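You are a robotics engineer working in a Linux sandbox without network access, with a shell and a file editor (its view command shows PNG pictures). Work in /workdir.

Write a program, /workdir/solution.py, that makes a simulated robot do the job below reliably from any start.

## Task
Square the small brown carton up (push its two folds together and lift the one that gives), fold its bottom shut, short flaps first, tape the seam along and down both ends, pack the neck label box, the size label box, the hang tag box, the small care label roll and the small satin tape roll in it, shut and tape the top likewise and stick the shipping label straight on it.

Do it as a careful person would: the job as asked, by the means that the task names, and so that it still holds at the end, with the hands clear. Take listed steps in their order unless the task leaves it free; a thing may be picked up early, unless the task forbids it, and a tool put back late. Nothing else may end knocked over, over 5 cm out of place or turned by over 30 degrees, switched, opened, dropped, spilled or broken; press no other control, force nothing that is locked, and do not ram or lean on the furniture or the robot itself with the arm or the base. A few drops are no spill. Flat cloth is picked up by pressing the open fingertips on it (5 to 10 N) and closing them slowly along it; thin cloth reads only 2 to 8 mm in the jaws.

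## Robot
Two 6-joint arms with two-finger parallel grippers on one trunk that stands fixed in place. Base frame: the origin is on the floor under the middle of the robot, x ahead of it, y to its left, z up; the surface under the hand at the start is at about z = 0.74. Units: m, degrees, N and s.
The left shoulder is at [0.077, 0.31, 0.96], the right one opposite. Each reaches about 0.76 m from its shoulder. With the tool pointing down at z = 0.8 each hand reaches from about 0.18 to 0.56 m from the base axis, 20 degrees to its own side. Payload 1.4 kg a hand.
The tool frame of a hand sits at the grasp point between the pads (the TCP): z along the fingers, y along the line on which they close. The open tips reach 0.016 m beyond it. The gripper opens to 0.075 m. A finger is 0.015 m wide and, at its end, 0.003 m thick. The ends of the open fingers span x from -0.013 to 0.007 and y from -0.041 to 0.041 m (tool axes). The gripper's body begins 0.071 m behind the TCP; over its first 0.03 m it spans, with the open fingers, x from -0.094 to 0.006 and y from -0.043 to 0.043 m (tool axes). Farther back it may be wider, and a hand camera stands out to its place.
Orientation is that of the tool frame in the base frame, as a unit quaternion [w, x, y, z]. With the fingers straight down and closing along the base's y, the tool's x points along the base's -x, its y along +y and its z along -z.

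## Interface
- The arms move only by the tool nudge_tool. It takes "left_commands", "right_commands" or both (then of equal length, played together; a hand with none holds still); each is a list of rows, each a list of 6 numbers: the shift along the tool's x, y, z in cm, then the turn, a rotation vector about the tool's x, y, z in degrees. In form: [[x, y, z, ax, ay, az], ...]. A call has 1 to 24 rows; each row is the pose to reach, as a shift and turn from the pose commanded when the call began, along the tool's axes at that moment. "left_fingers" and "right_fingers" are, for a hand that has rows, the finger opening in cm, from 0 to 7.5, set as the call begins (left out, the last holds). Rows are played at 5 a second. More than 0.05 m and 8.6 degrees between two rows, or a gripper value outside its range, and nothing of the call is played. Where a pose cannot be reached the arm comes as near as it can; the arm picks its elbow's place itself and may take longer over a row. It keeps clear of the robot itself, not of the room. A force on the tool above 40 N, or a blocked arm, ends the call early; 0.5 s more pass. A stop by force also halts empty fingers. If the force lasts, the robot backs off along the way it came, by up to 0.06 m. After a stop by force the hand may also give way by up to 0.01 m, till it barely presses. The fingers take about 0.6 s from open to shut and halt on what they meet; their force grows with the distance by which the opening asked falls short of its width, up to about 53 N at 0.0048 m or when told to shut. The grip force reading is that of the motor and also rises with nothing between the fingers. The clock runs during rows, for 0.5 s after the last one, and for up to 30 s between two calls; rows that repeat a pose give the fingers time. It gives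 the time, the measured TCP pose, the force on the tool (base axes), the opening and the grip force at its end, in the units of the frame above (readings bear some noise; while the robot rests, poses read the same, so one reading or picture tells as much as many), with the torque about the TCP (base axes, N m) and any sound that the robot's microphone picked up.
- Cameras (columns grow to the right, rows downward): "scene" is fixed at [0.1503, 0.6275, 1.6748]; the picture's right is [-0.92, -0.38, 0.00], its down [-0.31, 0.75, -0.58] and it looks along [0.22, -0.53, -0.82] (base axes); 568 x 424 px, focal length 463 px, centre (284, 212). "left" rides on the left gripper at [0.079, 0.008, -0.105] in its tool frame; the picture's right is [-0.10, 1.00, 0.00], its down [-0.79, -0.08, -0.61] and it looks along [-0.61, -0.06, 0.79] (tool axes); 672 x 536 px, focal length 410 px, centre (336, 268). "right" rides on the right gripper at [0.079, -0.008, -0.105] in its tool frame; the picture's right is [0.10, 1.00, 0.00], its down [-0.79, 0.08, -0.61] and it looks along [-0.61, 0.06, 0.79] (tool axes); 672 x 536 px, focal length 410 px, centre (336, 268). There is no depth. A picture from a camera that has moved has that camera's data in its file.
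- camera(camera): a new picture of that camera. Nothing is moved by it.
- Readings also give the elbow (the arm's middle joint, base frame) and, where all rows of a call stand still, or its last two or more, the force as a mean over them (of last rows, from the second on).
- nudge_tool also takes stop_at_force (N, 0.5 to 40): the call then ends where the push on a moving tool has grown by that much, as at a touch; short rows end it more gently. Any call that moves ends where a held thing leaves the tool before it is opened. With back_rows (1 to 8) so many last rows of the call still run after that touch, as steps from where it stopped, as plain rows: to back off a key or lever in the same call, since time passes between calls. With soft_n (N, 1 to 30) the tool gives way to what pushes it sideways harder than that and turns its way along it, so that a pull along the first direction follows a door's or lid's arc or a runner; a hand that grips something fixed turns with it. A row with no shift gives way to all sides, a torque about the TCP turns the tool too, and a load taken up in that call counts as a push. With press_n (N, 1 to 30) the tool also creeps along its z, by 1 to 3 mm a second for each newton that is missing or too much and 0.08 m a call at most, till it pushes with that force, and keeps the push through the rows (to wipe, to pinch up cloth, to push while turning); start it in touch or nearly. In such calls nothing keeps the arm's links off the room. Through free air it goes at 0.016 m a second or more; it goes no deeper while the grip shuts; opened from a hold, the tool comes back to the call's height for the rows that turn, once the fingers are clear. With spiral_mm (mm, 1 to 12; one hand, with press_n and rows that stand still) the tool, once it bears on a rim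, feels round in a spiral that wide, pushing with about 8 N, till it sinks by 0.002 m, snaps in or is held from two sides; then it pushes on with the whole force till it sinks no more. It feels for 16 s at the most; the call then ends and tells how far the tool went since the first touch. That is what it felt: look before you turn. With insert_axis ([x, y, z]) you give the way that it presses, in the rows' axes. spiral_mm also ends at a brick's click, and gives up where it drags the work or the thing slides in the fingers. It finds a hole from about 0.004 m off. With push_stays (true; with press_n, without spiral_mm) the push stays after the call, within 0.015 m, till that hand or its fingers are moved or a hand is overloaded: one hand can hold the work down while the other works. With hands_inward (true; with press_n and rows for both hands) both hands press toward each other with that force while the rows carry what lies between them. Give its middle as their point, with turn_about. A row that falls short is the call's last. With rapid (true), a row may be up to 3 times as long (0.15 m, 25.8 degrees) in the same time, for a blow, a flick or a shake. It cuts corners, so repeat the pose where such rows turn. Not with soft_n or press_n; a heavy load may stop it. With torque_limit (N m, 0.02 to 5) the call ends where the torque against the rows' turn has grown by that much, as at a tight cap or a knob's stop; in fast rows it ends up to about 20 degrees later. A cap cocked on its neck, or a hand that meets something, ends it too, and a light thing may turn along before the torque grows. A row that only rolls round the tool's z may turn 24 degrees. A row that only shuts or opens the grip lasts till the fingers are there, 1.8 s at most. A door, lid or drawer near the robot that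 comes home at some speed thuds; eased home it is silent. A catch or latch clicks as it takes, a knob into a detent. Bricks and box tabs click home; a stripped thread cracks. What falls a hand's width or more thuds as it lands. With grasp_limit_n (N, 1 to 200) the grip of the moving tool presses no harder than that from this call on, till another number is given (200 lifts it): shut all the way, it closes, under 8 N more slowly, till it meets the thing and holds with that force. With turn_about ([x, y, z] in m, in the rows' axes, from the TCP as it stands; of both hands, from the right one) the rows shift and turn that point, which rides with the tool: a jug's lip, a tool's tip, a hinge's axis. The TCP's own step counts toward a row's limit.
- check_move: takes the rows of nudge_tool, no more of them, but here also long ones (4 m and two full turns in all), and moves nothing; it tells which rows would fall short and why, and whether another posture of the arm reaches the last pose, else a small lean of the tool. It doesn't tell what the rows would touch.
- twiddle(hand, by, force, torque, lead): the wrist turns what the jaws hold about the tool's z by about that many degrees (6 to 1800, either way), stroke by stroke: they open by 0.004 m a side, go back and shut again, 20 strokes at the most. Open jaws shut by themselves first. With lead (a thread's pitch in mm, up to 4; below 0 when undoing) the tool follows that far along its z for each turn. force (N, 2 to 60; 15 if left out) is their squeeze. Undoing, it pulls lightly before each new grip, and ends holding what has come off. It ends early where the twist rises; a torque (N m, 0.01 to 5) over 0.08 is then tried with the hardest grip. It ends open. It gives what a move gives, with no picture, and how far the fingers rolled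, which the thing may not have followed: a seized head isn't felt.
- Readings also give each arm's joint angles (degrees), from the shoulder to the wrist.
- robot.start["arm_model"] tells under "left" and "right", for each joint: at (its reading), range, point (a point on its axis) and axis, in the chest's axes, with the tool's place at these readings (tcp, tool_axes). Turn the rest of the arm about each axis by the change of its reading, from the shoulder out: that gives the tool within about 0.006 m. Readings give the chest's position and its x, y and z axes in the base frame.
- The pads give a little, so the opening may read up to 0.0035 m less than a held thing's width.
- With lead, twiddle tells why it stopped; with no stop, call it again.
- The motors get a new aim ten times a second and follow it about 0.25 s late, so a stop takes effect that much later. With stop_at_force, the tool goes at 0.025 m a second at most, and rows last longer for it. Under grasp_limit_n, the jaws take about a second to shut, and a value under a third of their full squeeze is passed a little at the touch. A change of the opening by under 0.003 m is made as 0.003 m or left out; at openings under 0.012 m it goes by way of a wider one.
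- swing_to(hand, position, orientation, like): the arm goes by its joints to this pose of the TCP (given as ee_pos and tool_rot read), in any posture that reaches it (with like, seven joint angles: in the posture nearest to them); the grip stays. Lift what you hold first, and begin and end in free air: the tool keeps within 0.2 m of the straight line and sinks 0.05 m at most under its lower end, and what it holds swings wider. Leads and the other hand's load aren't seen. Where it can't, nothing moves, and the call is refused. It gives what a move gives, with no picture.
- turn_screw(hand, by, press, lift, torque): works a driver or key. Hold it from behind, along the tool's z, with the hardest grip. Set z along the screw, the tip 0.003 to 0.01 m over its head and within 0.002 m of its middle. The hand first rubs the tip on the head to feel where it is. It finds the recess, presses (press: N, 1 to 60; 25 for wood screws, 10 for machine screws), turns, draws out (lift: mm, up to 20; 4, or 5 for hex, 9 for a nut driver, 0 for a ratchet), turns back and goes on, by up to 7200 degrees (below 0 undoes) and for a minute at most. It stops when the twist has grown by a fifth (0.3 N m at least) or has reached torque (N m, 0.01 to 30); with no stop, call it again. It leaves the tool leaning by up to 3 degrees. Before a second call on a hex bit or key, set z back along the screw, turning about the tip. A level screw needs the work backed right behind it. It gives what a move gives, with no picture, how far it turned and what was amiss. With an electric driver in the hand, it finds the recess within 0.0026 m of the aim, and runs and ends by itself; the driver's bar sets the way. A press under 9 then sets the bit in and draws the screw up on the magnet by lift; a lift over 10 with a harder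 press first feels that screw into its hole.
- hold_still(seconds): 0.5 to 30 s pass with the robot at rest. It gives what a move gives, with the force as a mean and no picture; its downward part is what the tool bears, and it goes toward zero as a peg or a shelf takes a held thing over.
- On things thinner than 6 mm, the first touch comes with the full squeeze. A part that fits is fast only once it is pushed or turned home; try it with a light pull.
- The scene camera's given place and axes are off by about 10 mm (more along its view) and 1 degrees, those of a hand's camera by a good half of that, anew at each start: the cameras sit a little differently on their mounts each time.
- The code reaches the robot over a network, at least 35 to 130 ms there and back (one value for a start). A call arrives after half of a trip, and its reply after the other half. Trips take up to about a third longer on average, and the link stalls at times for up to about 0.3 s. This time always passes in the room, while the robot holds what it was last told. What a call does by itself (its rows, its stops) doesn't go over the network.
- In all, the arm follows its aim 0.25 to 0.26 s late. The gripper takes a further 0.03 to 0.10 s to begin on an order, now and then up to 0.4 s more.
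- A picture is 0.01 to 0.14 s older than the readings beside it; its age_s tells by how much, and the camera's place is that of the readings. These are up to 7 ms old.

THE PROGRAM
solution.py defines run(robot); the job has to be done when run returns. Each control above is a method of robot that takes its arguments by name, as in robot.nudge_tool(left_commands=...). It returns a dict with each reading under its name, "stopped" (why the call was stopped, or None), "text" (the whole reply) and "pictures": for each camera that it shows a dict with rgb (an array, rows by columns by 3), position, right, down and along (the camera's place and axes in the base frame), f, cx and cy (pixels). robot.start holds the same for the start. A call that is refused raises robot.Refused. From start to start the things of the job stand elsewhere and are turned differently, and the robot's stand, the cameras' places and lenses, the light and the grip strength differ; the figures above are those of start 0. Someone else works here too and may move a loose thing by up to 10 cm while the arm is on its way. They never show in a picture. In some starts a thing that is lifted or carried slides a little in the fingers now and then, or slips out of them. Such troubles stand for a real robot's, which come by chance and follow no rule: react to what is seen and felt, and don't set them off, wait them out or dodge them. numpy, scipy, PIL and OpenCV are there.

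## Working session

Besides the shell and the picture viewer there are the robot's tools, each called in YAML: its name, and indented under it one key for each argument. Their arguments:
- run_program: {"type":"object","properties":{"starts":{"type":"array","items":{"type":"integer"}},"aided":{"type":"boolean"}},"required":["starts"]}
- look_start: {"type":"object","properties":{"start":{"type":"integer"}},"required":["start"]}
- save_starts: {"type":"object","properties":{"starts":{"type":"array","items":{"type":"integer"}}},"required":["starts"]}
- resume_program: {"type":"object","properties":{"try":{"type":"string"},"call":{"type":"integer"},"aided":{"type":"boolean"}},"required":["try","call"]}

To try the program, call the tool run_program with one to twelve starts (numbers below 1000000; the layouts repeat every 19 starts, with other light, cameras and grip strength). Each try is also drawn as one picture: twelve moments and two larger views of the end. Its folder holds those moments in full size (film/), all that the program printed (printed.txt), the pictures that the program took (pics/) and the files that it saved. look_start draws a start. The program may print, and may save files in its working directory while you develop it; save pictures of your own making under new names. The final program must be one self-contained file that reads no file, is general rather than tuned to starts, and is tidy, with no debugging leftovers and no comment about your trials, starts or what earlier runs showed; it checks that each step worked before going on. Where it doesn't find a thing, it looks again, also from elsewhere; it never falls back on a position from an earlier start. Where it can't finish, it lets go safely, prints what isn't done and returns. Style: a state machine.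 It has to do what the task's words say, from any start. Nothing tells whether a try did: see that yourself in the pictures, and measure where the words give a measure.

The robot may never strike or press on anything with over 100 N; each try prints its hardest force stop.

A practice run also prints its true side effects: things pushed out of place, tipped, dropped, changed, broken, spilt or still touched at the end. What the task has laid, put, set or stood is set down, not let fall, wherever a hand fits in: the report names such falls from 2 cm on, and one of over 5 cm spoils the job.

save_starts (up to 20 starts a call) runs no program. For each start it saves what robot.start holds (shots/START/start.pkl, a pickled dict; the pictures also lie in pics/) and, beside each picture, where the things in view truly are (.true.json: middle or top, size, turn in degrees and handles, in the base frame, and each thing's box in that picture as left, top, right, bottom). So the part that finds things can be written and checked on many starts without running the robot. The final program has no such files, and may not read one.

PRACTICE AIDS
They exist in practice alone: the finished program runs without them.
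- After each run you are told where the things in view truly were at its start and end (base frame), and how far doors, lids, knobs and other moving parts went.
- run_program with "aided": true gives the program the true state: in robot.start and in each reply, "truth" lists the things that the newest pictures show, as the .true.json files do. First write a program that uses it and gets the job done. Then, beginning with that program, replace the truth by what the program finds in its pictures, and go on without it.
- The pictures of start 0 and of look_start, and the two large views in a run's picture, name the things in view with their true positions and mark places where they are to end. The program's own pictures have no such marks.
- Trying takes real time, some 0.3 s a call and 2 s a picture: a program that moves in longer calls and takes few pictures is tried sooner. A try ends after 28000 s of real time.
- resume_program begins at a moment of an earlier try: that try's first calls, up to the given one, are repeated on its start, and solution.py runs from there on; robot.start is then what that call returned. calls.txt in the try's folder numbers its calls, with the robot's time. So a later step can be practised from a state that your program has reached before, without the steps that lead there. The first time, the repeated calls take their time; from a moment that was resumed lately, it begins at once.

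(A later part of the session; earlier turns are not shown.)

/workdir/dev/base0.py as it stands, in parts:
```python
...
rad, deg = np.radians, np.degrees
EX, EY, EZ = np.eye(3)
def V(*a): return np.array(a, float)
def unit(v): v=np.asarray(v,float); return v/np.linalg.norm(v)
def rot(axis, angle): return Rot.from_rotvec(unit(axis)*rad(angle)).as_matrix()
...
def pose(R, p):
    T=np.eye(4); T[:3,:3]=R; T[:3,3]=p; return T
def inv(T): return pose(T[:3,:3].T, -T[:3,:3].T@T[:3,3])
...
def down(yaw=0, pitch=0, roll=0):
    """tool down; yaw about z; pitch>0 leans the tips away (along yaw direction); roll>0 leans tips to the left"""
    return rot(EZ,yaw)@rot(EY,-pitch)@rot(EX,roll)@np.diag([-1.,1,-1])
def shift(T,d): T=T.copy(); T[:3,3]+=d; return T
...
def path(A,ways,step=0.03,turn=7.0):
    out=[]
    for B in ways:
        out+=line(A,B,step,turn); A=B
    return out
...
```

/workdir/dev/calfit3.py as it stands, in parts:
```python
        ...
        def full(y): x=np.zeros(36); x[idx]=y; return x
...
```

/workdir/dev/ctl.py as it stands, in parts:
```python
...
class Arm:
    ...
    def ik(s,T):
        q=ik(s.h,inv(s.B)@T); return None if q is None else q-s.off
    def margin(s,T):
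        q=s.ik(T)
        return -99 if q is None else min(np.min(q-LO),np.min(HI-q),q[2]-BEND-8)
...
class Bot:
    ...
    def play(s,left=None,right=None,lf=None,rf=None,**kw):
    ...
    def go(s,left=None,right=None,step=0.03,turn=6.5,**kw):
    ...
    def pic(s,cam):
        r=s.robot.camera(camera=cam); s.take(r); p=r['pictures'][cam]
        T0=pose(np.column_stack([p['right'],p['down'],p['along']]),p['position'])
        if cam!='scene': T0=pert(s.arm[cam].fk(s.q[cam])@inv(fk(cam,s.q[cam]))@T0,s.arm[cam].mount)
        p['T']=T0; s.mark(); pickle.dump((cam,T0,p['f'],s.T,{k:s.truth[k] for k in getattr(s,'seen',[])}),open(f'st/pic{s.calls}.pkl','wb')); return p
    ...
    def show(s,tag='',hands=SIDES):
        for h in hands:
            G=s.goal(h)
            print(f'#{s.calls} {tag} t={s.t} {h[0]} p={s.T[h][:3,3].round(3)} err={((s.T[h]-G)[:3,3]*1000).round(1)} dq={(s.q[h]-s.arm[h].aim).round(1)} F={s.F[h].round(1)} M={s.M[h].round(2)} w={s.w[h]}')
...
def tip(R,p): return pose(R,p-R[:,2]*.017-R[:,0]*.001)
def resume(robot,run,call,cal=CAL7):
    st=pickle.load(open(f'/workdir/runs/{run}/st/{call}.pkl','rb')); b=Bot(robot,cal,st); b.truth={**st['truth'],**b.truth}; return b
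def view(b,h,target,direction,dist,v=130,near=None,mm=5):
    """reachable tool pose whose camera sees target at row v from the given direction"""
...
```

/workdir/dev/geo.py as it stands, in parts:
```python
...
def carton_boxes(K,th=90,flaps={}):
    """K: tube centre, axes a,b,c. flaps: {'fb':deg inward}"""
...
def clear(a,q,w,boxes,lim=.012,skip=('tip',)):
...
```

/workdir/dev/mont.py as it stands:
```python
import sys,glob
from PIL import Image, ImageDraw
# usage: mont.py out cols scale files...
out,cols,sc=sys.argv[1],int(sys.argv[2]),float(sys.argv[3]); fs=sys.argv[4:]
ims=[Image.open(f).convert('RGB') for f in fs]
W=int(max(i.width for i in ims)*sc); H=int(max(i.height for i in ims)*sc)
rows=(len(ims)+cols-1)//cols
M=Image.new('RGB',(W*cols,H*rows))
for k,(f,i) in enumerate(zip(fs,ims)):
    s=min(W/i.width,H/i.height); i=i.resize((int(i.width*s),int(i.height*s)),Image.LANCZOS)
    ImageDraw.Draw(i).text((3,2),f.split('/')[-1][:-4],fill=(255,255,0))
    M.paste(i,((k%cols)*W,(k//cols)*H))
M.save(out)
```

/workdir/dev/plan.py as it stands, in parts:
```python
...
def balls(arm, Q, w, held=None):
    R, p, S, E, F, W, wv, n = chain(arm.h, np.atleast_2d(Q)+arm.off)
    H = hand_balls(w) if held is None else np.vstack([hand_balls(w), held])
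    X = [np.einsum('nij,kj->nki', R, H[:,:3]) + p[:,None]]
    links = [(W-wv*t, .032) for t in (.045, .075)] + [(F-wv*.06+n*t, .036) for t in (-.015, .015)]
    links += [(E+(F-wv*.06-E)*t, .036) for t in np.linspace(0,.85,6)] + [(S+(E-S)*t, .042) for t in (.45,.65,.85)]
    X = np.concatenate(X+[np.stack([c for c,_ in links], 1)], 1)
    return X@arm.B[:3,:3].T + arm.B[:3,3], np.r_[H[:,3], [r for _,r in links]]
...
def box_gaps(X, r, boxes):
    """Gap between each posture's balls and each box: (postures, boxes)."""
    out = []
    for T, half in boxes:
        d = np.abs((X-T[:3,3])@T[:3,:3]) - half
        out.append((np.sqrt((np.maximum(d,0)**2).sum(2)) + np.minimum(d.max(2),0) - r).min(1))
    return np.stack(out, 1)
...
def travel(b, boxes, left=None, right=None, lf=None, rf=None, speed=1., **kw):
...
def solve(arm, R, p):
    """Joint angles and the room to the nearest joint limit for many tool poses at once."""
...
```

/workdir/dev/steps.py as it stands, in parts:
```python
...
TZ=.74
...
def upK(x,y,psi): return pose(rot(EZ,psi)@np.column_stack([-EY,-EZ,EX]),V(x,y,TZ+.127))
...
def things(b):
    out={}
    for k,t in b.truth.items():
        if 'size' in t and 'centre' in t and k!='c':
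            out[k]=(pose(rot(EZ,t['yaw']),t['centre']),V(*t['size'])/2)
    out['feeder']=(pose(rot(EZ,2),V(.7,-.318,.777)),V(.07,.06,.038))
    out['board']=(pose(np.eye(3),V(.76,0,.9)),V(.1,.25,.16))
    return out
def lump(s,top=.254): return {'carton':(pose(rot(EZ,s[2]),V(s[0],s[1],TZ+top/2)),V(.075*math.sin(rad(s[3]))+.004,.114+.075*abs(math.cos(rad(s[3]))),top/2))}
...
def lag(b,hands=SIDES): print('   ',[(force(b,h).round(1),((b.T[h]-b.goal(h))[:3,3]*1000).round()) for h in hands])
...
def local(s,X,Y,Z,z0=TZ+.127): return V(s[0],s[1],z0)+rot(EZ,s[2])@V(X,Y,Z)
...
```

```bash
cd /workdir
cat > dev/pack.py <<'E'
from gun import *
from plan import hand_balls
FLOOR=.7475
def open_boxes(s,fl={}):
    K=upK(*s[:3]); K[2,3]=TZ+.054-.0; B=carton_boxes(K,90,{**{k+'t':90 for k in 'lrfb'},**fl}); return {k:v for k,v in B.items() if k[1]!='t'}
def thread(arm,T,w,boxes,top,held=None,step=.018):
    """poses from T up to a height, keeping clear of the boxes and within reach"""
    out=[T]; bx=list(boxes.values()); rep=[]
    D=np.array([(x,y,a,c) for x in (-.01,-.005,0,.005,.01) for y in (-.004,0,.004) for a in (-5,-2.5,0,2.5,5) for c in (-2,0,2)])
    while out[-1][2,3]<top:
        R0,p0=out[-1][:3,:3],out[-1][:3,3]; ex=unit(R0[:,0]*V(1,1,0)); ey=np.cross(EZ,ex)
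        R=Rot.from_rotvec(rad(np.outer(D[:,2],ey)+np.outer(D[:,3],ex))).as_matrix()@R0; p=p0+EZ*step+np.outer(D[:,0],ex)+np.outer(D[:,1],ey)
        q,m=solve(arm,R,p); m2=solve(arm,R,p+EZ*.04)[1]; X,r=balls(arm,q,w,held); g=box_gaps(X,r,bx).min(1)
        i=np.argmax(np.minimum(g,.016)/.003+np.minimum(m,12)/2+np.minimum(m2,12)/8-((D/V(.01,.004,5,2))**2).sum(1)*.1); out.append(pose(R[i],p[i])); rep.append((round(g[i]*1000),round(m[i])))
    print('thread',rep); return out
def good_balls(size,off):
    return np.array([(x,0,0,0.) for x in (0,)])
def pack_one(b,s,name,th,stcp,off,base,B):
    """off: how far the grasp lies beyond the middle, toward the far end"""
    arm=b.arm['left']; t=b.truth[name]; L,Wd,H=t['size']; c=V(*t['centre']); az=deg(math.atan2(c[1]-.3,c[0]-.06))
    yaw=az if 'roll' in name else az+(t['yaw']-az+90)%180-90; hz=H-.018; w=min(.075,Wd+.022)
    G=tip(down(yaw,th),V(c[0],c[1],TZ+hz)+rot(EZ,yaw)@EX*(off+.008*math.tan(rad(th)))); print(name,'pick margin',round(arm.margin(G)),round(arm.margin(shift(G,EZ*.05))))
    others={k:v for k,v in B.items() if k!=name}; ob=open_boxes(s)
    travel(b,{**B,**ob},left=shift(G,EZ*.045),lf=w); b.go(left=G,step=.015); b.play(left=[G]*5,lf=0,grasp_limit_n=15); b.go(left=shift(G,EZ*.05)); b.show('lifted',['left'])
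    O=inv(G)@pose(rot(EZ,yaw),c); pts=np.array([(x*(L/2-.012),y*(Wd/2-.012),z*(H/2-.012)) for x in (-1,0,1) for y in (-1,1) for z in (-1,1)])
    arm.held=np.c_[pts@O[:3,:3].T+O[:3,3],np.full(len(pts),.014)]
    P=lambda u,up=.003:tip(down(s[2]-90,th),local(s,0,-u-.008*math.tan(rad(th)),base+hz+up,FLOOR)); w2=Wd+.012
    print('place margin',round(arm.margin(P(stcp))),clear(arm,arm.ik(P(stcp)),w2,ob,.015))
    way=thread(arm,P(stcp-.006,.006),w2,ob,.975,arm.held)
    travel(b,{**others,**ob},left=way[-1]); b.play(left=way[::-1]+[P(stcp),P(stcp,0)]); lag(b,['left'])
    b.play(left=[P(stcp,0)]*2,lf=w2,grasp_limit_n=200); arm.held=None; b.play(left=way); b.pic('left'); B.pop(name)
    t=b.truth[name]; print('  ->',name,(rot(EZ,-s[2])@(V(*t['centre'])-local(s,0,0,0,FLOOR))*1000).round(),t['yaw'],t['tilt'],'carton',b.truth['c']['centre'],b.truth['c']['yaw'])
E
cat > solution.py <<'E'
import sys; sys.path.insert(0,'/workdir/dev')
from pack import *
def run(robot):
    b=resume(robot,'051_start7',183); s=V(.395,.0095,-5,90); B=things(b); B['red tape gun']=(pose(rot(EZ,55),V(.43,-.48,.769)),V(.155,.063,.03))
    travel(b,{**B,**open_boxes(s)},right=pose(down(0,20),V(.36,-.36,.98)),left=pose(down(0,20),V(.36,.3,.95)))
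    pack_one(b,s,'hang tag box',30,.056,0,0,B)
    pack_one(b,s,'neck label box',0,-.012,.028,0,B)
    pack_one(b,s,'small satin tape roll',38,.074,0,.036,B)
    pack_one(b,s,'small care label roll',10,.012,0,.036,B)
    pack_one(b,s,'size label box',-6,-.044,.018,.034,B); b.pic('scene')
E
DRY=1 python3 dev/dry.py 051_start7 183 2>&1 | grep -v '^#\|^   \|->' | tail -22
```

```text
dry ok, t= 99.40000000000002
hang tag box pick margin 69 69
place margin 62 [(0, 'finger', 'rb'), (6, 'body', 'rb'), (10, 'cam', 'lb'), (15, 'finger', 'bw'), (15, 'finger', 'fb')]
thread [(5, 60), (5, 60), (6, 55), (15, 46), (16, 43), (17, 39), (17, 35), (17, 31), (19, 27), (26, 25), (40, 24)]
neck label box pick margin 46 50
place margin 41 [(0, 'j5', 'bb'), (1, 'cam', 'lb'), (11, 'j5', 'rb')]
thread [(13, 32), (16, 29), (16, 26), (16, 23), (17, 22), (17, 21), (18, 22), (20, 22), (22, 23), (28, 23), (37, 23)]
small satin tape roll pick margin 54 51
place margin 56 [(1, 'finger', 'rb'), (9, 'body', 'rb'), (13, 'finger', 'bb'), (13, 'finger', 'fb'), (15, 'finger', 'bw'), (15, 'finger', 'fw')]
thread [(11, 53), (13, 58), (13, 55), (18, 51), (18, 48), (18, 44), (20, 40), (29, 36), (42, 31)]
small care label roll pick margin 60 51
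place margin 43 [(4, 'cam', 'lb'), (13, 'finger', 'bb'), (13, 'finger', 'fb'), (13, 'finger', 'rb')]
thread [(13, 37), (13, 34), (14, 30), (20, 26), (27, 22), (33, 23), (37, 22), (46, 23), (57, 23)]
size label box pick margin 46 37
place margin 34 [(12, 'cam', 'lb')]
thread [(14, 34), (18, 30), (19, 27), (19, 23), (19, 22), (21, 22), (23, 22), (28, 22), (36, 22)]
```

```bash
cd /workdir; cat > tmp/s4.py <<'E'
import sys; sys.path.insert(0,'/workdir/dev')
from pack import *
Z={'off':[0]*6,'mount':[0]*6,'base':[0]*6}; arm=Arm('left',Z)
for s in ((.395,.01,0,90),(.36,.05,0,90),(.43,-.03,0,90),(.41,-.02,43,90)):
  ob=list(open_boxes(s).values()); print(s)
  for name,c,base,L,W,H in (('hang',.058,0,.095,.052,.036),('neck',-.042,0,.09,.05,.034),('roll',.076,.036,.028,.055,.032),('roll',.014,.036,.028,.055,.032),('size',-.062,.034,.075,.045,.03)):
    C=np.array([(th,off,sk,X) for th in range(-20,50,2) for off in np.arange(-(L/2-.014),L/2-.0139,.004) for sk in (-8,-4,0,4,8) for X in (0,)])
    R=np.array([down(s[2]-90,th,sk) for th,_,sk,_ in C]); p=np.array([local(s,X,-(c+off+.007*math.tan(rad(th))),base+H-.016+.004,FLOOR) for th,off,_,X in C])-R[:,:,2]*.017
    q,m=solve(arm,R,p); X,r=balls(arm,q,W+.012); g=box_gaps(X,r,ob).min(1); g[m<8]=-1
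    out=[]
    for lo,hi in ((-20,-5),(-4,6),(7,20),(21,34),(35,50)):
        k=np.where((C[:,0]>=lo)&(C[:,0]<=hi),g-abs(C[:,1])*.1-abs(C[:,2])*.0002,-9); i=np.argmax(k); out.append(f'th{C[i,0]:.0f} off{C[i,1]*1000:.0f} sk{C[i,2]:.0f} g={g[i]*1000:.0f}')
    print('  ',name,c,' | '.join(out))
E
python3 tmp/s4.py
```

```text
(0.395, 0.01, 0, 90)
   hang 0.058 th-6 off-30 sk0 g=-8 | th6 off-34 sk0 g=-4 | th12 off-34 sk0 g=4 | th32 off-2 sk0 g=5 | th48 off19 sk0 g=12
   neck -0.042 th-6 off25 sk8 g=1 | th-4 off29 sk4 g=2 | th18 off1 sk0 g=-4 | th22 off9 sk0 g=-4 | th36 off17 sk0 g=-5
   roll 0.076 th-20 off-0 sk0 g=-1000 | th6 off-0 sk0 g=-11 | th8 off-0 sk0 g=-9 | th26 off-0 sk0 g=-8 | th48 off-0 sk0 g=13
   roll 0.014 th-6 off-0 sk0 g=-11 | th6 off-0 sk0 g=7 | th8 off-0 sk0 g=6 | th32 off-0 sk0 g=-9 | th42 off-0 sk0 g=-5
   size -0.062 th-6 off-12 sk0 g=19 | th-4 off-8 sk0 g=18 | th8 off-3 sk0 g=9 | th22 off1 sk0 g=3 | th36 off16 sk0 g=-1
(0.36, 0.05, 0, 90)
   hang 0.058 th-10 off19 sk0 g=-6 | th6 off-34 sk0 g=-4 | th12 off-34 sk0 g=4 | th32 off-2 sk0 g=5 | th48 off19 sk0 g=12
   neck -0.042 th-6 off25 sk8 g=1 | th-4 off29 sk4 g=2 | th18 off1 sk0 g=-4 | th22 off9 sk0 g=-4 | th36 off17 sk0 g=-5
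   roll 0.076 th-10 off-0 sk0 g=-6 | th6 off-0 sk0 g=-11 | th8 off-0 sk0 g=-9 | th26 off-0 sk0 g=-8 | th48 off-0 sk0 g=13
   roll 0.014 th-6 off-0 sk0 g=-11 | th6 off-0 sk0 g=7 | th8 off-0 sk0 g=6 | th32 off-0 sk0 g=-9 | th42 off-0 sk0 g=-5
   size -0.062 th-8 off-12 sk0 g=18 | th-4 off-8 sk0 g=18 | th8 off-3 sk0 g=9 | th22 off1 sk0 g=3 | th36 off16 sk0 g=-1
(0.43, -0.03, 0, 90)
   hang 0.058 th-20 off-2 sk0 g=-1000 | th6 off-34 sk4 g=-4 | th12 off-34 sk0 g=4 | th32 off-2 sk0 g=5 | th48 off19 sk0 g=12
   neck -0.042 th-6 off25 sk8 g=1 | th-4 off29 sk4 g=2 | th18 off1 sk0 g=-4 | th22 off9 sk0 g=-4 | th36 off17 sk0 g=-5
   roll 0.076 th-20 off-0 sk0 g=-1000 | th-4 off-0 sk0 g=-1000 | th18 off-0 sk4 g=-13 | th26 off-0 sk0 g=-8 | th48 off-0 sk0 g=13
   roll 0.014 th-20 off-0 sk0 g=-1000 | th6 off-0 sk0 g=7 | th8 off-0 sk0 g=6 | th32 off-0 sk0 g=-9 | th42 off-0 sk0 g=-5
   size -0.062 th-8 off-12 sk0 g=18 | th-4 off-8 sk0 g=18 | th8 off-3 sk0 g=9 | th22 off1 sk0 g=3 | th36 off16 sk0 g=-1
(0.41, -0.02, 43, 90)
   hang 0.058 th-20 off-2 sk0 g=-1000 | th6 off-34 sk0 g=-4 | th12 off-34 sk0 g=4 | th32 off-2 sk0 g=5 | th48 off19 sk0 g=12
   neck -0.042 th-8 off-23 sk0 g=-6 | th2 off-15 sk0 g=-3 | th18 off1 sk0 g=-4 | th22 off9 sk0 g=-4 | th36 off17 sk0 g=-5
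   roll 0.076 th-20 off-0 sk0 g=-1000 | th-4 off-0 sk0 g=-1000 | th18 off-0 sk0 g=-13 | th26 off-0 sk0 g=-8 | th48 off-0 sk0 g=13
   roll 0.014 th-20 off-0 sk0 g=-1000 | th6 off-0 sk0 g=7 | th8 off-0 sk0 g=6 | th32 off-0 sk0 g=-9 | th42 off-0 sk0 g=-5
   size -0.062 th-8 off-12 sk0 g=18 | th-4 off-8 sk0 g=18 | th8 off-3 sk0 g=9 | th22 off1 sk0 g=3 | th36 off16 sk0 g=-1
```

```bash
cd /workdir; sed -i 's/hz=H-.018/hz=H-.016/; s/\.008\*math.tan/.007*math.tan/g' dev/pack.py; cat > solution.py <<'E'
import sys; sys.path.insert(0,'/workdir/dev')
from pack import *
def run(robot):
    b=resume(robot,'051_start7',183); s=V(.395,.0095,-5,90); B=things(b); B['red tape gun']=(pose(rot(EZ,55),V(.43,-.48,.769)),V(.155,.063,.03))
    travel(b,{**B,**open_boxes(s)},right=pose(down(0,20),V(.36,-.36,.98)),left=pose(down(0,20),V(.36,.3,.95)))
    pack_one(b,s,'hang tag box',46,.076,.018,0,B)
    pack_one(b,s,'neck label box',-3,-.013,.029,0,B)
    pack_one(b,s,'small satin tape roll',46,.076,0,.036,B)
    pack_one(b,s,'small care label roll',6,.014,0,.036,B)
    pack_one(b,s,'size label box',-6,-.062,0,.034,B); b.pic('scene')
E
DRY=1 python3 dev/dry.py 051_start7 183 2>&1 | grep -v '^#\|^   \|->' | tail -22 | cut -c1-150
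```

```text
dry ok, t= 98.4
hang tag box pick margin 60 60
place margin 49 [(9, 'finger', 'rb'), (15, 'finger', 'bb'), (15, 'finger', 'bw')]
thread [(9, 51), (9, 51), (10, 55), (13, 58), (15, 52), (16, 48), (16, 44), (16, 40), (20, 36), (27, 32), (39, 28)]
neck label box pick margin 49 49
place margin 38 [(1, 'j5', 'bb'), (4, 'j5', 'rb'), (6, 'cam', 'lb')]
thread [(13, 32), (16, 28), (16, 25), (16, 22), (17, 21), (21, 22), (23, 23), (19, 21), (21, 22), (27, 22), (35, 23)]
small satin tape roll pick margin 64 64
place margin 49 [(10, 'finger', 'rb'), (13, 'finger', 'bb'), (13, 'finger', 'bw'), (13, 'finger', 'fb'), (13, 'finger', 'fw')]
thread [(11, 53), (12, 57), (13, 56), (18, 52), (18, 48), (18, 44), (20, 40), (28, 36), (40, 32)]
small care label roll pick margin 53 45
place margin 38 [(6, 'finger', 'rb'), (7, 'body', 'rb'), (13, 'finger', 'bb'), (13, 'finger', 'fb')]
thread [(13, 38), (13, 34), (14, 30), (21, 27), (28, 23), (33, 22), (38, 22), (47, 23), (56, 23)]
size label box pick margin 48 39
place margin 36 [(13, 'cam', 'lb')]
thread [(14, 36), (18, 32), (19, 28), (19, 24), (19, 23), (19, 21), (21, 22), (27, 22), (38, 23)]
```

resume_program:
  try: "051_start7"
  call: 183
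  aided: true

```text
start 7: the program ran to its end; ended at 439 s after 48 calls; force stops 0; side effects: none; picture: runs/052_start7/film.png
truly, at the start (base frame, m): small brown carton middle [0.335, -0.004, 0.742], turned -87.0 degrees; neck label box middle [0.322, 0.181, 0.757], turned -19.0 degrees; small brown carton inside top [0.29, -0.006, 0.818], turned -87.0 degrees; size label box middle [0.365, 0.431, 0.755], turned -167.0 degrees; hang tag box middle [0.584, 0.002, 0.758], turned -90.0 degrees; small care label roll middle [0.416, 0.265, 0.756], turned -94.0 degrees; small satin tape roll middle [0.654, 0.303, 0.756], turned -13.0 degrees; shipping label middle [0.667, -0.318, 0.815], turned -88.0 degrees; small brown carton front bottom flap middle [0.246, -0.008, 0.742], turned to 0.0 degrees (shut 90.0, open 0.0); small brown carton left bottom flap middle [0.248, 0.027, 0.748], turned to 0.0 degrees (shut 90.0, open 0.0); small brown carton left wall middle [0.333, 0.032, 0.748], turned to 2.0 degrees (shut 90.0, open 0.0); small brown carton back bottom flap middle [0.254, -0.158, 0.751], turned to 0.0 degrees (shut 90.0, open 0.0); small brown carton back wall middle [0.343, -0.153, 0.751], turned to 178.0 degrees (shut 90.0, open 0.0); small brown carton left top flap middle [0.418, 0.036, 0.748], turned to 0.0 degrees (shut 90.0, open 0.0); small brown carton front top flap middle [0.423, 0.001, 0.742], turned to 0.0 degrees (shut 90.0, open 0.0); small brown carton back top flap middle [0.431, -0.148, 0.751], turned to 0.0 degrees (shut 90.0, open 0.0)
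truly, at the end (base frame, m): small brown carton middle [0.473, 0.004, 0.792], turned -95.0 degrees; neck label box middle [0.396, 0.052, 0.764], turned -97.0 degrees; size label box middle [0.4, 0.071, 0.796], turned 85.0 degrees; hang tag box middle [0.394, -0.043, 0.765], turned -101.0 degrees; small care label roll middle [0.392, -0.005, 0.799], turned 152.0 degrees; small satin tape roll middle [0.39, -0.061, 0.799], turned -104.0 degrees; shipping label middle [0.667, -0.318, 0.815], turned -88.0 degrees; small brown carton left top flap middle [0.405, 0.121, 0.877], turned to -1.0 degrees (shut 90.0, open 0.0); small brown carton front top flap middle [0.474, 0.004, 0.881], turned to -1.5 degrees (shut 90.0, open 0.0); small brown carton back top flap middle [0.32, 0.012, 0.881], turned to 0.7 degrees (shut 90.0, open 0.0); small brown carton right top flap middle [0.386, -0.102, 0.877], turned to 0.8 degrees (shut 90.0, open 0.0); small brown carton left wall middle [0.405, 0.12, 0.792], turned to 87.9 degrees (shut 90.0, open 0.0); small brown carton back wall middle [0.319, 0.012, 0.792], turned to 92.1 degrees (shut 90.0, open 0.0); small brown carton left bottom flap middle [0.404, 0.082, 0.746], turned to 89.8 degrees (shut 90.0, open 0.0); small brown carton front bottom flap middle [0.435, 0.008, 0.742], turned to 90.1 degrees (shut 90.0, open 0.0); small brown carton back bottom flap middle [0.357, 0.009, 0.742], turned to 90.1 degrees (shut 90.0, open 0.0)
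truly, parts that move: small brown carton front bottom flap turns from 90 (shut) to 0 (open) degrees: 0 at the start, 0 to 90.2 on the way, 90.1 at the end; small brown carton left bottom flap turns from 90 (shut) to 0 (open) degrees: 0 at the start, 0 to 89.9 on the way, 89.8 at the end; small brown carton left wall turns from 90 (shut) to 0 (open) degrees: 2 at the start, 2 to 87.9 on the way, 87.9 at the end; small brown carton back bottom flap turns from 90 (shut) to 0 (open) degrees: 0 at the start, 0 to 90.2 on the way, 90.1 at the end; small brown carton back wall turns from 90 (shut) to 0 (open) degrees: 178 at the start, 92.1 to 178 on the way, 92.1 at the end; small brown carton left top flap turns from 90 (shut) to 0 (open) degrees: 0 at the start, -1.1 to 0 on the way, -1 at the end; small brown carton front top flap turns from 90 (shut) to 0 (open) degrees: 0 at the start, -1.7 to 0.7 on the way, -1.5 at the end; small brown carton back top flap turns from 90 (shut) to 0 (open) degrees: 0 at the start, 0 to 1.7 on the way, 0.7 at the end
=[0.554 0.326 0.824] err=[1.9 3.  1.4] dq=[-0.3  0.  -0.3 -0.1  0.  -0.1] F=[-1.1 -1.9 -3.1] M=[ 0.05 -0.01  0.09] w=0.0519
place margin 49 [(9, 'finger', 'rb'), (15, 'finger', 'bb'), (15, 'finger', 'bw')]
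thread [(9, 51), (9, 51), (10, 55), (13, 58), (15, 52), (16, 48), (16, 44), (16, 40), (20, 36), (27, 32), (39, 28)]
    [(array([-0.8,  1.6,  3.8]), array([ 1.,  1., -3.]))]
  -> hang tag box [  2. -50.  17.] -96.0 0 carton [0.472, 0.005, 0.792] -95.0
neck label box pick margin 49 49
#197 lifted t=360.0 l p=[0.308 0.417 0.828] err=[7.7 4.5 2.9] dq=[-0.  -0.8 -0.2 -1.5  0.6  0.4] F=[-0.8 -0.2 -2.8] M=[ 0.01 -0.12 -0.03] w=0.0498
place margin 38 [(1, 'j5', 'bb'), (4, 'j5', 'rb'), (6, 'cam', 'lb')]
thread [(13, 32), (16, 28), (16, 25), (16, 22), (17, 21), (21, 22), (23, 23), (19, 21), (21, 22), (27, 22), (35, 23)]
    [(array([ 0.5,  0.1, -1.1]), array([-5.,  1.,  3.]))]
  -> neck label box [-3. 42. 16.] -97.0 0 carton [0.473, 0.004, 0.792] -95.0
small satin tape roll pick margin 64 64
#206 lifted t=382.0 l p=[0.652 0.305 0.818] err=[ 2.2  1.9 -0.1] dq=[-0.1  0.2 -0.1 -0.7  0.2 -0.2] F=[-2.  -1.1 -4.4] M=[-0.07 -0.02  0.08] w=0.0552
place margin 49 [(10, 'finger', 'rb'), (13, 'finger', 'bb'), (13, 'finger', 'bw'), (13, 'finger', 'fb'), (13, 'finger', 'fw')]
thread [(11, 53), (12, 57), (13, 56), (18, 52), (18, 48), (18, 44), (20, 40), (28, 36), (40, 32)]
    [(array([-1.1,  1.3,  4. ]), array([-0.,  5., -4.]))]
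  -> small satin tape roll [  1. -71.  52.] -103.0 0 carton [0.473, 0.004, 0.792] -95.0
small care label roll pick margin 53 45
#216 lifted t=405.8 l p=[0.459 0.423 0.823] err=[ 1.7  2.4 -0.3] dq=[-0.2 -0.5  0.9 -1.5  0.3  0.4] F=[-1.  -1.1 -2.6] M=[-0.02 -0.07  0.02] w=0.0549
place margin 38 [(6, 'finger', 'rb'), (7, 'body', 'rb'), (13, 'finger', 'bb'), (13, 'finger', 'fb')]
thread [(13, 38), (13, 34), (14, 30), (21, 27), (28, 23), (33, 22), (38, 22), (47, 23), (56, 23)]
    [(array([ 0.2, -0.2,  0.5]), array([-3.,  2., -3.]))]
  -> small care label roll [ -2. -15.  52.] 152.0 0 carton [0.473, 0.004, 0.792] -95.0
size label box pick margin 48 39
#225 lifted t=427.9 l p=[0.372 0.435 0.823] err=[4.5 3.4 2. ] dq=[-0.2 -0.6 -0.  -1.   0.2  0.4] F=[-0.4 -1.5 -2.4] M=[-0.04 -0.15 -0.01] w=0.0444
place margin 36 [(13, 'cam', 'lb')]
thread [(14, 36), (18, 32), (19, 28), (19, 24), (19, 23), (19, 21), (21, 22), (27, 22), (38, 23)]
    [(array([0.3, 0.3, 0.7]), array([-3., -1., -4.]))]
  -> size label box [-0. 62. 48.] 85.0 0 carton [0.473, 0.004, 0.792] -95.0
```

```bash
cd /workdir; ls runs/052_start7/pics; python3 dev/mont.py tmp/m.png 3 0.6 runs/052_start7/pics/*.png
```

```text
234_scene.json
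234_scene.png
245_left.json
245_left.png
255_left.json
255_left.png
266_left.json
266_left.png
276_left.json
276_left.png
286_left.json
286_left.png
287_scene.json
287_scene.png
```

View /workdir/tmp/m.png

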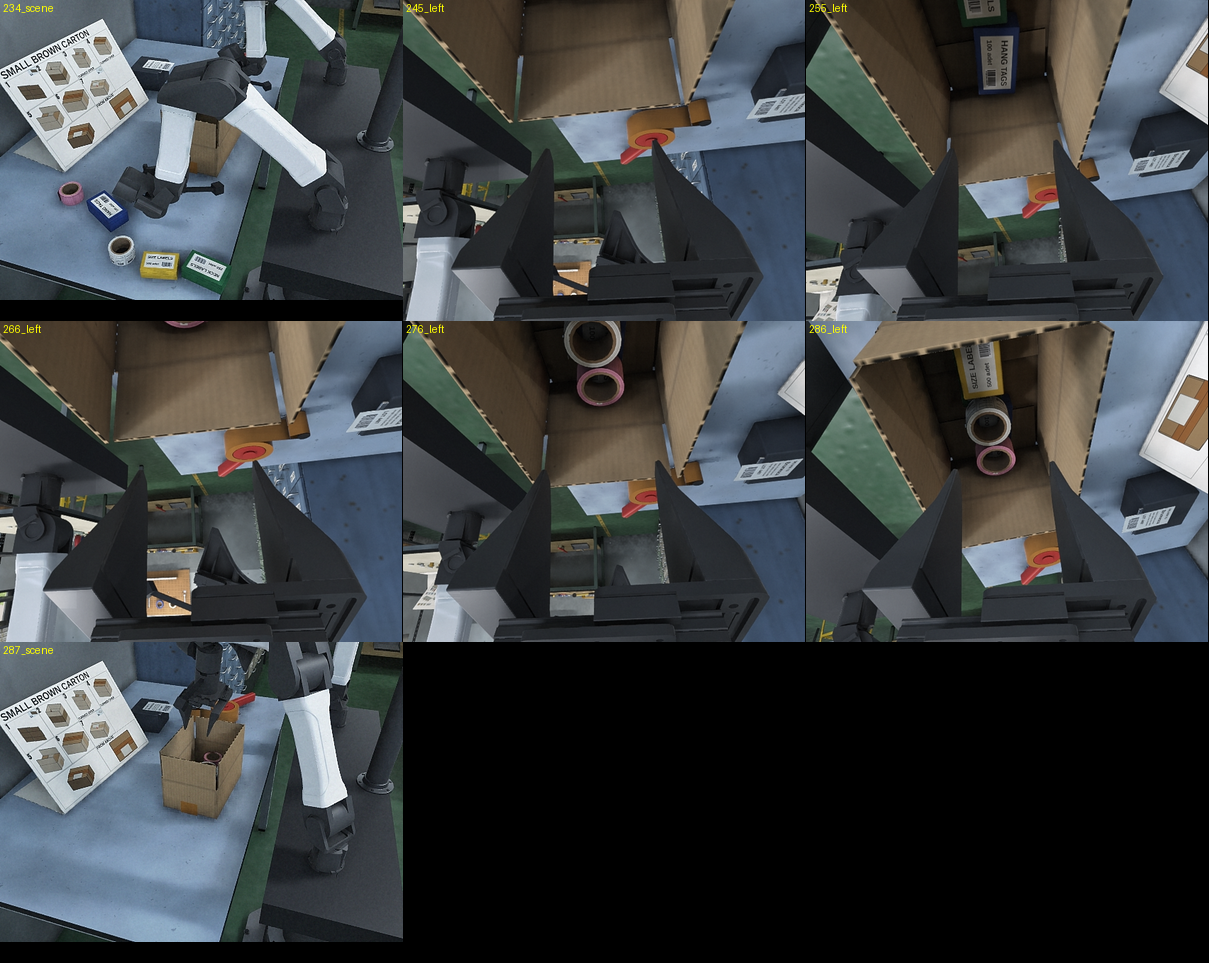

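```bash
cd /workdir; python3 - <<'E'
import json,glob,cv2,numpy as np
for f in glob.glob('shots/3/pics/*.true.json')[:3]:
    d=json.load(open(f)); d=d if isinstance(d,list) else d.get('things',d)
    for t in d:
        if 'label' in t['name'] and 'shipping' in t['name'] or 'goal' in t['name'] or 'inside' in t['name']: print(f[-22:],t)
E
cat > solution.py <<'E'
import sys; sys.path.insert(0,'/workdir/dev')
from pack import *
def run(robot):
    b=resume(robot,'051_start7',168-1); s=V(.407,-.017,46,90); B={**things(b),**lump(s,.181)}; B['red tape gun']=(pose(rot(EZ,55),V(.43,-.48,.769)),V(.155,.063,.03))
    c=V(.667,-.318,.815)
    for d,dist in ((V(.85,0,-.3),.17),(V(.5,0,-.85),.17),(V(.6,.6,-.25),.2)):
        T=view(b,'right',c-V(.02,0,.0),d,dist,v=160)
        if T is None: print('no view',d); continue
        travel(b,B,right=T,rf=.075); b.pic('right')
    T=view(b,'right',V(.74,0,.84),V(.8,.45,-.3),.26,v=160); travel(b,B,right=T); b.pic('right')
E
DRY=1 python3 dev/dry.py 051_start7 167 2>&1 | tail -5; head -12 runs/051_start7/calls.txt | cut -c1-100; sed -n '160,170p' runs/051_start7/calls.txt | cut -c1-100
```

```text
cs/000_scene.true.json {'name': 'small brown carton inside', 'top': [0.375, -0.015, 0.818], 'size': [0.208, 0.138], 'yaw': -90.0}
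cs/000_scene.true.json {'name': 'shipping label', 'centre': [0.583, -0.345, 0.815], 'size': [0.064, 0.1, 0.0], 'yaw': -90.0, 'tilt': 0, 'foot_top_z': [0.814, 0.816], 'box': [390, 282, 471, 346]}
cs/000_right.true.json {'name': 'small brown carton inside', 'top': [0.375, -0.015, 0.818], 'size': [0.208, 0.138], 'yaw': -90.0}
cs/000_right.true.json {'name': 'shipping label', 'centre': [0.583, -0.345, 0.815], 'size': [0.064, 0.1, 0.0], 'yaw': -90.0, 'tilt': 0, 'foot_top_z': [0.814, 0.816], 'box': [29, 342, 76, 370]}
ics/000_left.true.json {'name': 'small brown carton inside', 'top': [0.375, -0.015, 0.818], 'size': [0.208, 0.138], 'yaw': -90.0}
ics/000_left.true.json {'name': 'shipping label', 'centre': [0.583, -0.345, 0.815], 'size': [0.064, 0.1, 0.0], 'yaw': -90.0, 'tilt': 0, 'foot_top_z': [0.814, 0.816]}
dry ok, t= 14.000000000000002
1 0.8 s swing_to
2 1.6 s swing_to
3 3.4 s nudge_tool
4 4.8 s nudge_tool
5 8.0 s nudge_tool
6 9.0 s nudge_tool
7 11.4 s nudge_tool
8 12.6 s nudge_tool
9 13.8 s nudge_tool
10 14.9 s nudge_tool
11 17.3 s nudge_tool
12 18.7 s nudge_tool
160 283.2 s nudge_tool
161 283.3 s camera
162 288.9 s nudge_tool
163 289.7 s nudge_tool
164 291.5 s nudge_tool
165 292.5 s nudge_tool
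166 293.9 s nudge_tool
167 295.2 s nudge_tool
168 300.0 s nudge_tool
169 301.8 s nudge_tool
170 302.9 s nudge_tool
```

resume_program:
  try: "051_start7"
  call: 167
  aided: true

```text
start 7: the program ran to its end; ended at 310 s after 8 calls; force stops 0; side effects: none; picture: runs/053_start7/film.png
truly, at the start (base frame, m): small brown carton middle [0.335, -0.004, 0.742], turned -87.0 degrees; neck label box middle [0.322, 0.181, 0.757], turned -19.0 degrees; small brown carton inside top [0.29, -0.006, 0.818], turned -87.0 degrees; size label box middle [0.365, 0.431, 0.755], turned -167.0 degrees; hang tag box middle [0.584, 0.002, 0.758], turned -90.0 degrees; small care label roll middle [0.416, 0.265, 0.756], turned -94.0 degrees; small satin tape roll middle [0.654, 0.303, 0.756], turned -13.0 degrees; shipping label middle [0.667, -0.318, 0.815], turned -88.0 degrees; small brown carton front bottom flap middle [0.246, -0.008, 0.742], turned to 0.0 degrees (shut 90.0, open 0.0); small brown carton left bottom flap middle [0.248, 0.027, 0.748], turned to 0.0 degrees (shut 90.0, open 0.0); small brown carton left wall middle [0.333, 0.032, 0.748], turned to 2.0 degrees (shut 90.0, open 0.0); small brown carton back bottom flap middle [0.254, -0.158, 0.751], turned to 0.0 degrees (shut 90.0, open 0.0); small brown carton back wall middle [0.343, -0.153, 0.751], turned to 178.0 degrees (shut 90.0, open 0.0); small brown carton left top flap middle [0.418, 0.036, 0.748], turned to 0.0 degrees (shut 90.0, open 0.0); small brown carton front top flap middle [0.423, 0.001, 0.742], turned to 0.0 degrees (shut 90.0, open 0.0); small brown carton back top flap middle [0.431, -0.148, 0.751], turned to 0.0 degrees (shut 90.0, open 0.0)
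truly, at the end (base frame, m): small brown carton middle [0.358, -0.076, 0.866], turned -44.0 degrees; neck label box middle [0.27, 0.418, 0.757], turned -10.0 degrees; small brown carton inside top [0.411, -0.021, 0.911], turned -44.0 degrees; size label box middle [0.365, 0.431, 0.755], turned -167.0 degrees; hang tag box middle [0.54, 0.329, 0.758], turned -28.0 degrees; small care label roll middle [0.457, 0.421, 0.756], turned -94.0 degrees; small satin tape roll middle [0.654, 0.303, 0.756], turned -13.0 degrees; shipping label middle [0.667, -0.318, 0.815], turned -88.0 degrees; small brown carton right wall middle [0.493, -0.101, 0.866], turned to 87.9 degrees (shut 90.0, open 0.0); small brown carton left bottom flap middle [0.36, 0.028, 0.913], turned to 89.9 degrees (shut 90.0, open 0.0); small brown carton left wall middle [0.333, 0.056, 0.866], turned to 87.9 degrees (shut 90.0, open 0.0); leaflet middle [0.785, 0.004, 0.873], turned -100.0 degrees; small brown carton back wall middle [0.469, 0.031, 0.866], turned to 92.1 degrees (shut 90.0, open 0.0); small brown carton back bottom flap middle [0.442, 0.003, 0.917], turned to 90.2 degrees (shut 90.0, open 0.0); small brown carton back top flap middle [0.468, 0.03, 0.778], turned to 1.7 degrees (shut 90.0, open 0.0); small brown carton front bottom flap middle [0.384, -0.048, 0.917], turned to 90.2 degrees (shut 90.0, open 0.0)
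truly, parts that move: small brown carton front bottom flap turns from 90 (shut) to 0 (open) degrees: 0 at the start, 0 to 90.2 on the way, 90.2 at the end; small brown carton left bottom flap turns from 90 (shut) to 0 (open) degrees: 0 at the start, 0 to 89.9 on the way, 89.9 at the end; small brown carton left wall turns from 90 (shut) to 0 (open) degrees: 2 at the start, 2 to 87.9 on the way, 87.9 at the end; small brown carton back bottom flap turns from 90 (shut) to 0 (open) degrees: 0 at the start, 0 to 90.2 on the way, 90.2 at the end; small brown carton back wall turns from 90 (shut) to 0 (open) degrees: 178 at the start, 92.1 to 178 on the way, 92.1 at the end; small brown carton left top flap turns from 90 (shut) to 0 (open) degrees: 0 at the start, -1.1 to 0 on the way, -1.1 at the end; small brown carton front top flap turns from 90 (shut) to 0 (open) degrees: 0 at the start, 0 to 0 on the way, 0 at the end; small brown carton back top flap turns from 90 (shut) to 0 (open) degrees: 0 at the start, 0 to 1.7 on the way, 1.7 at the end
```

```bash
cd /workdir; python3 dev/mont.py tmp/m.png 2 1.0 $(ls runs/053_start7/pics/*right.png | tail -4)
```

```text
(no output)
```

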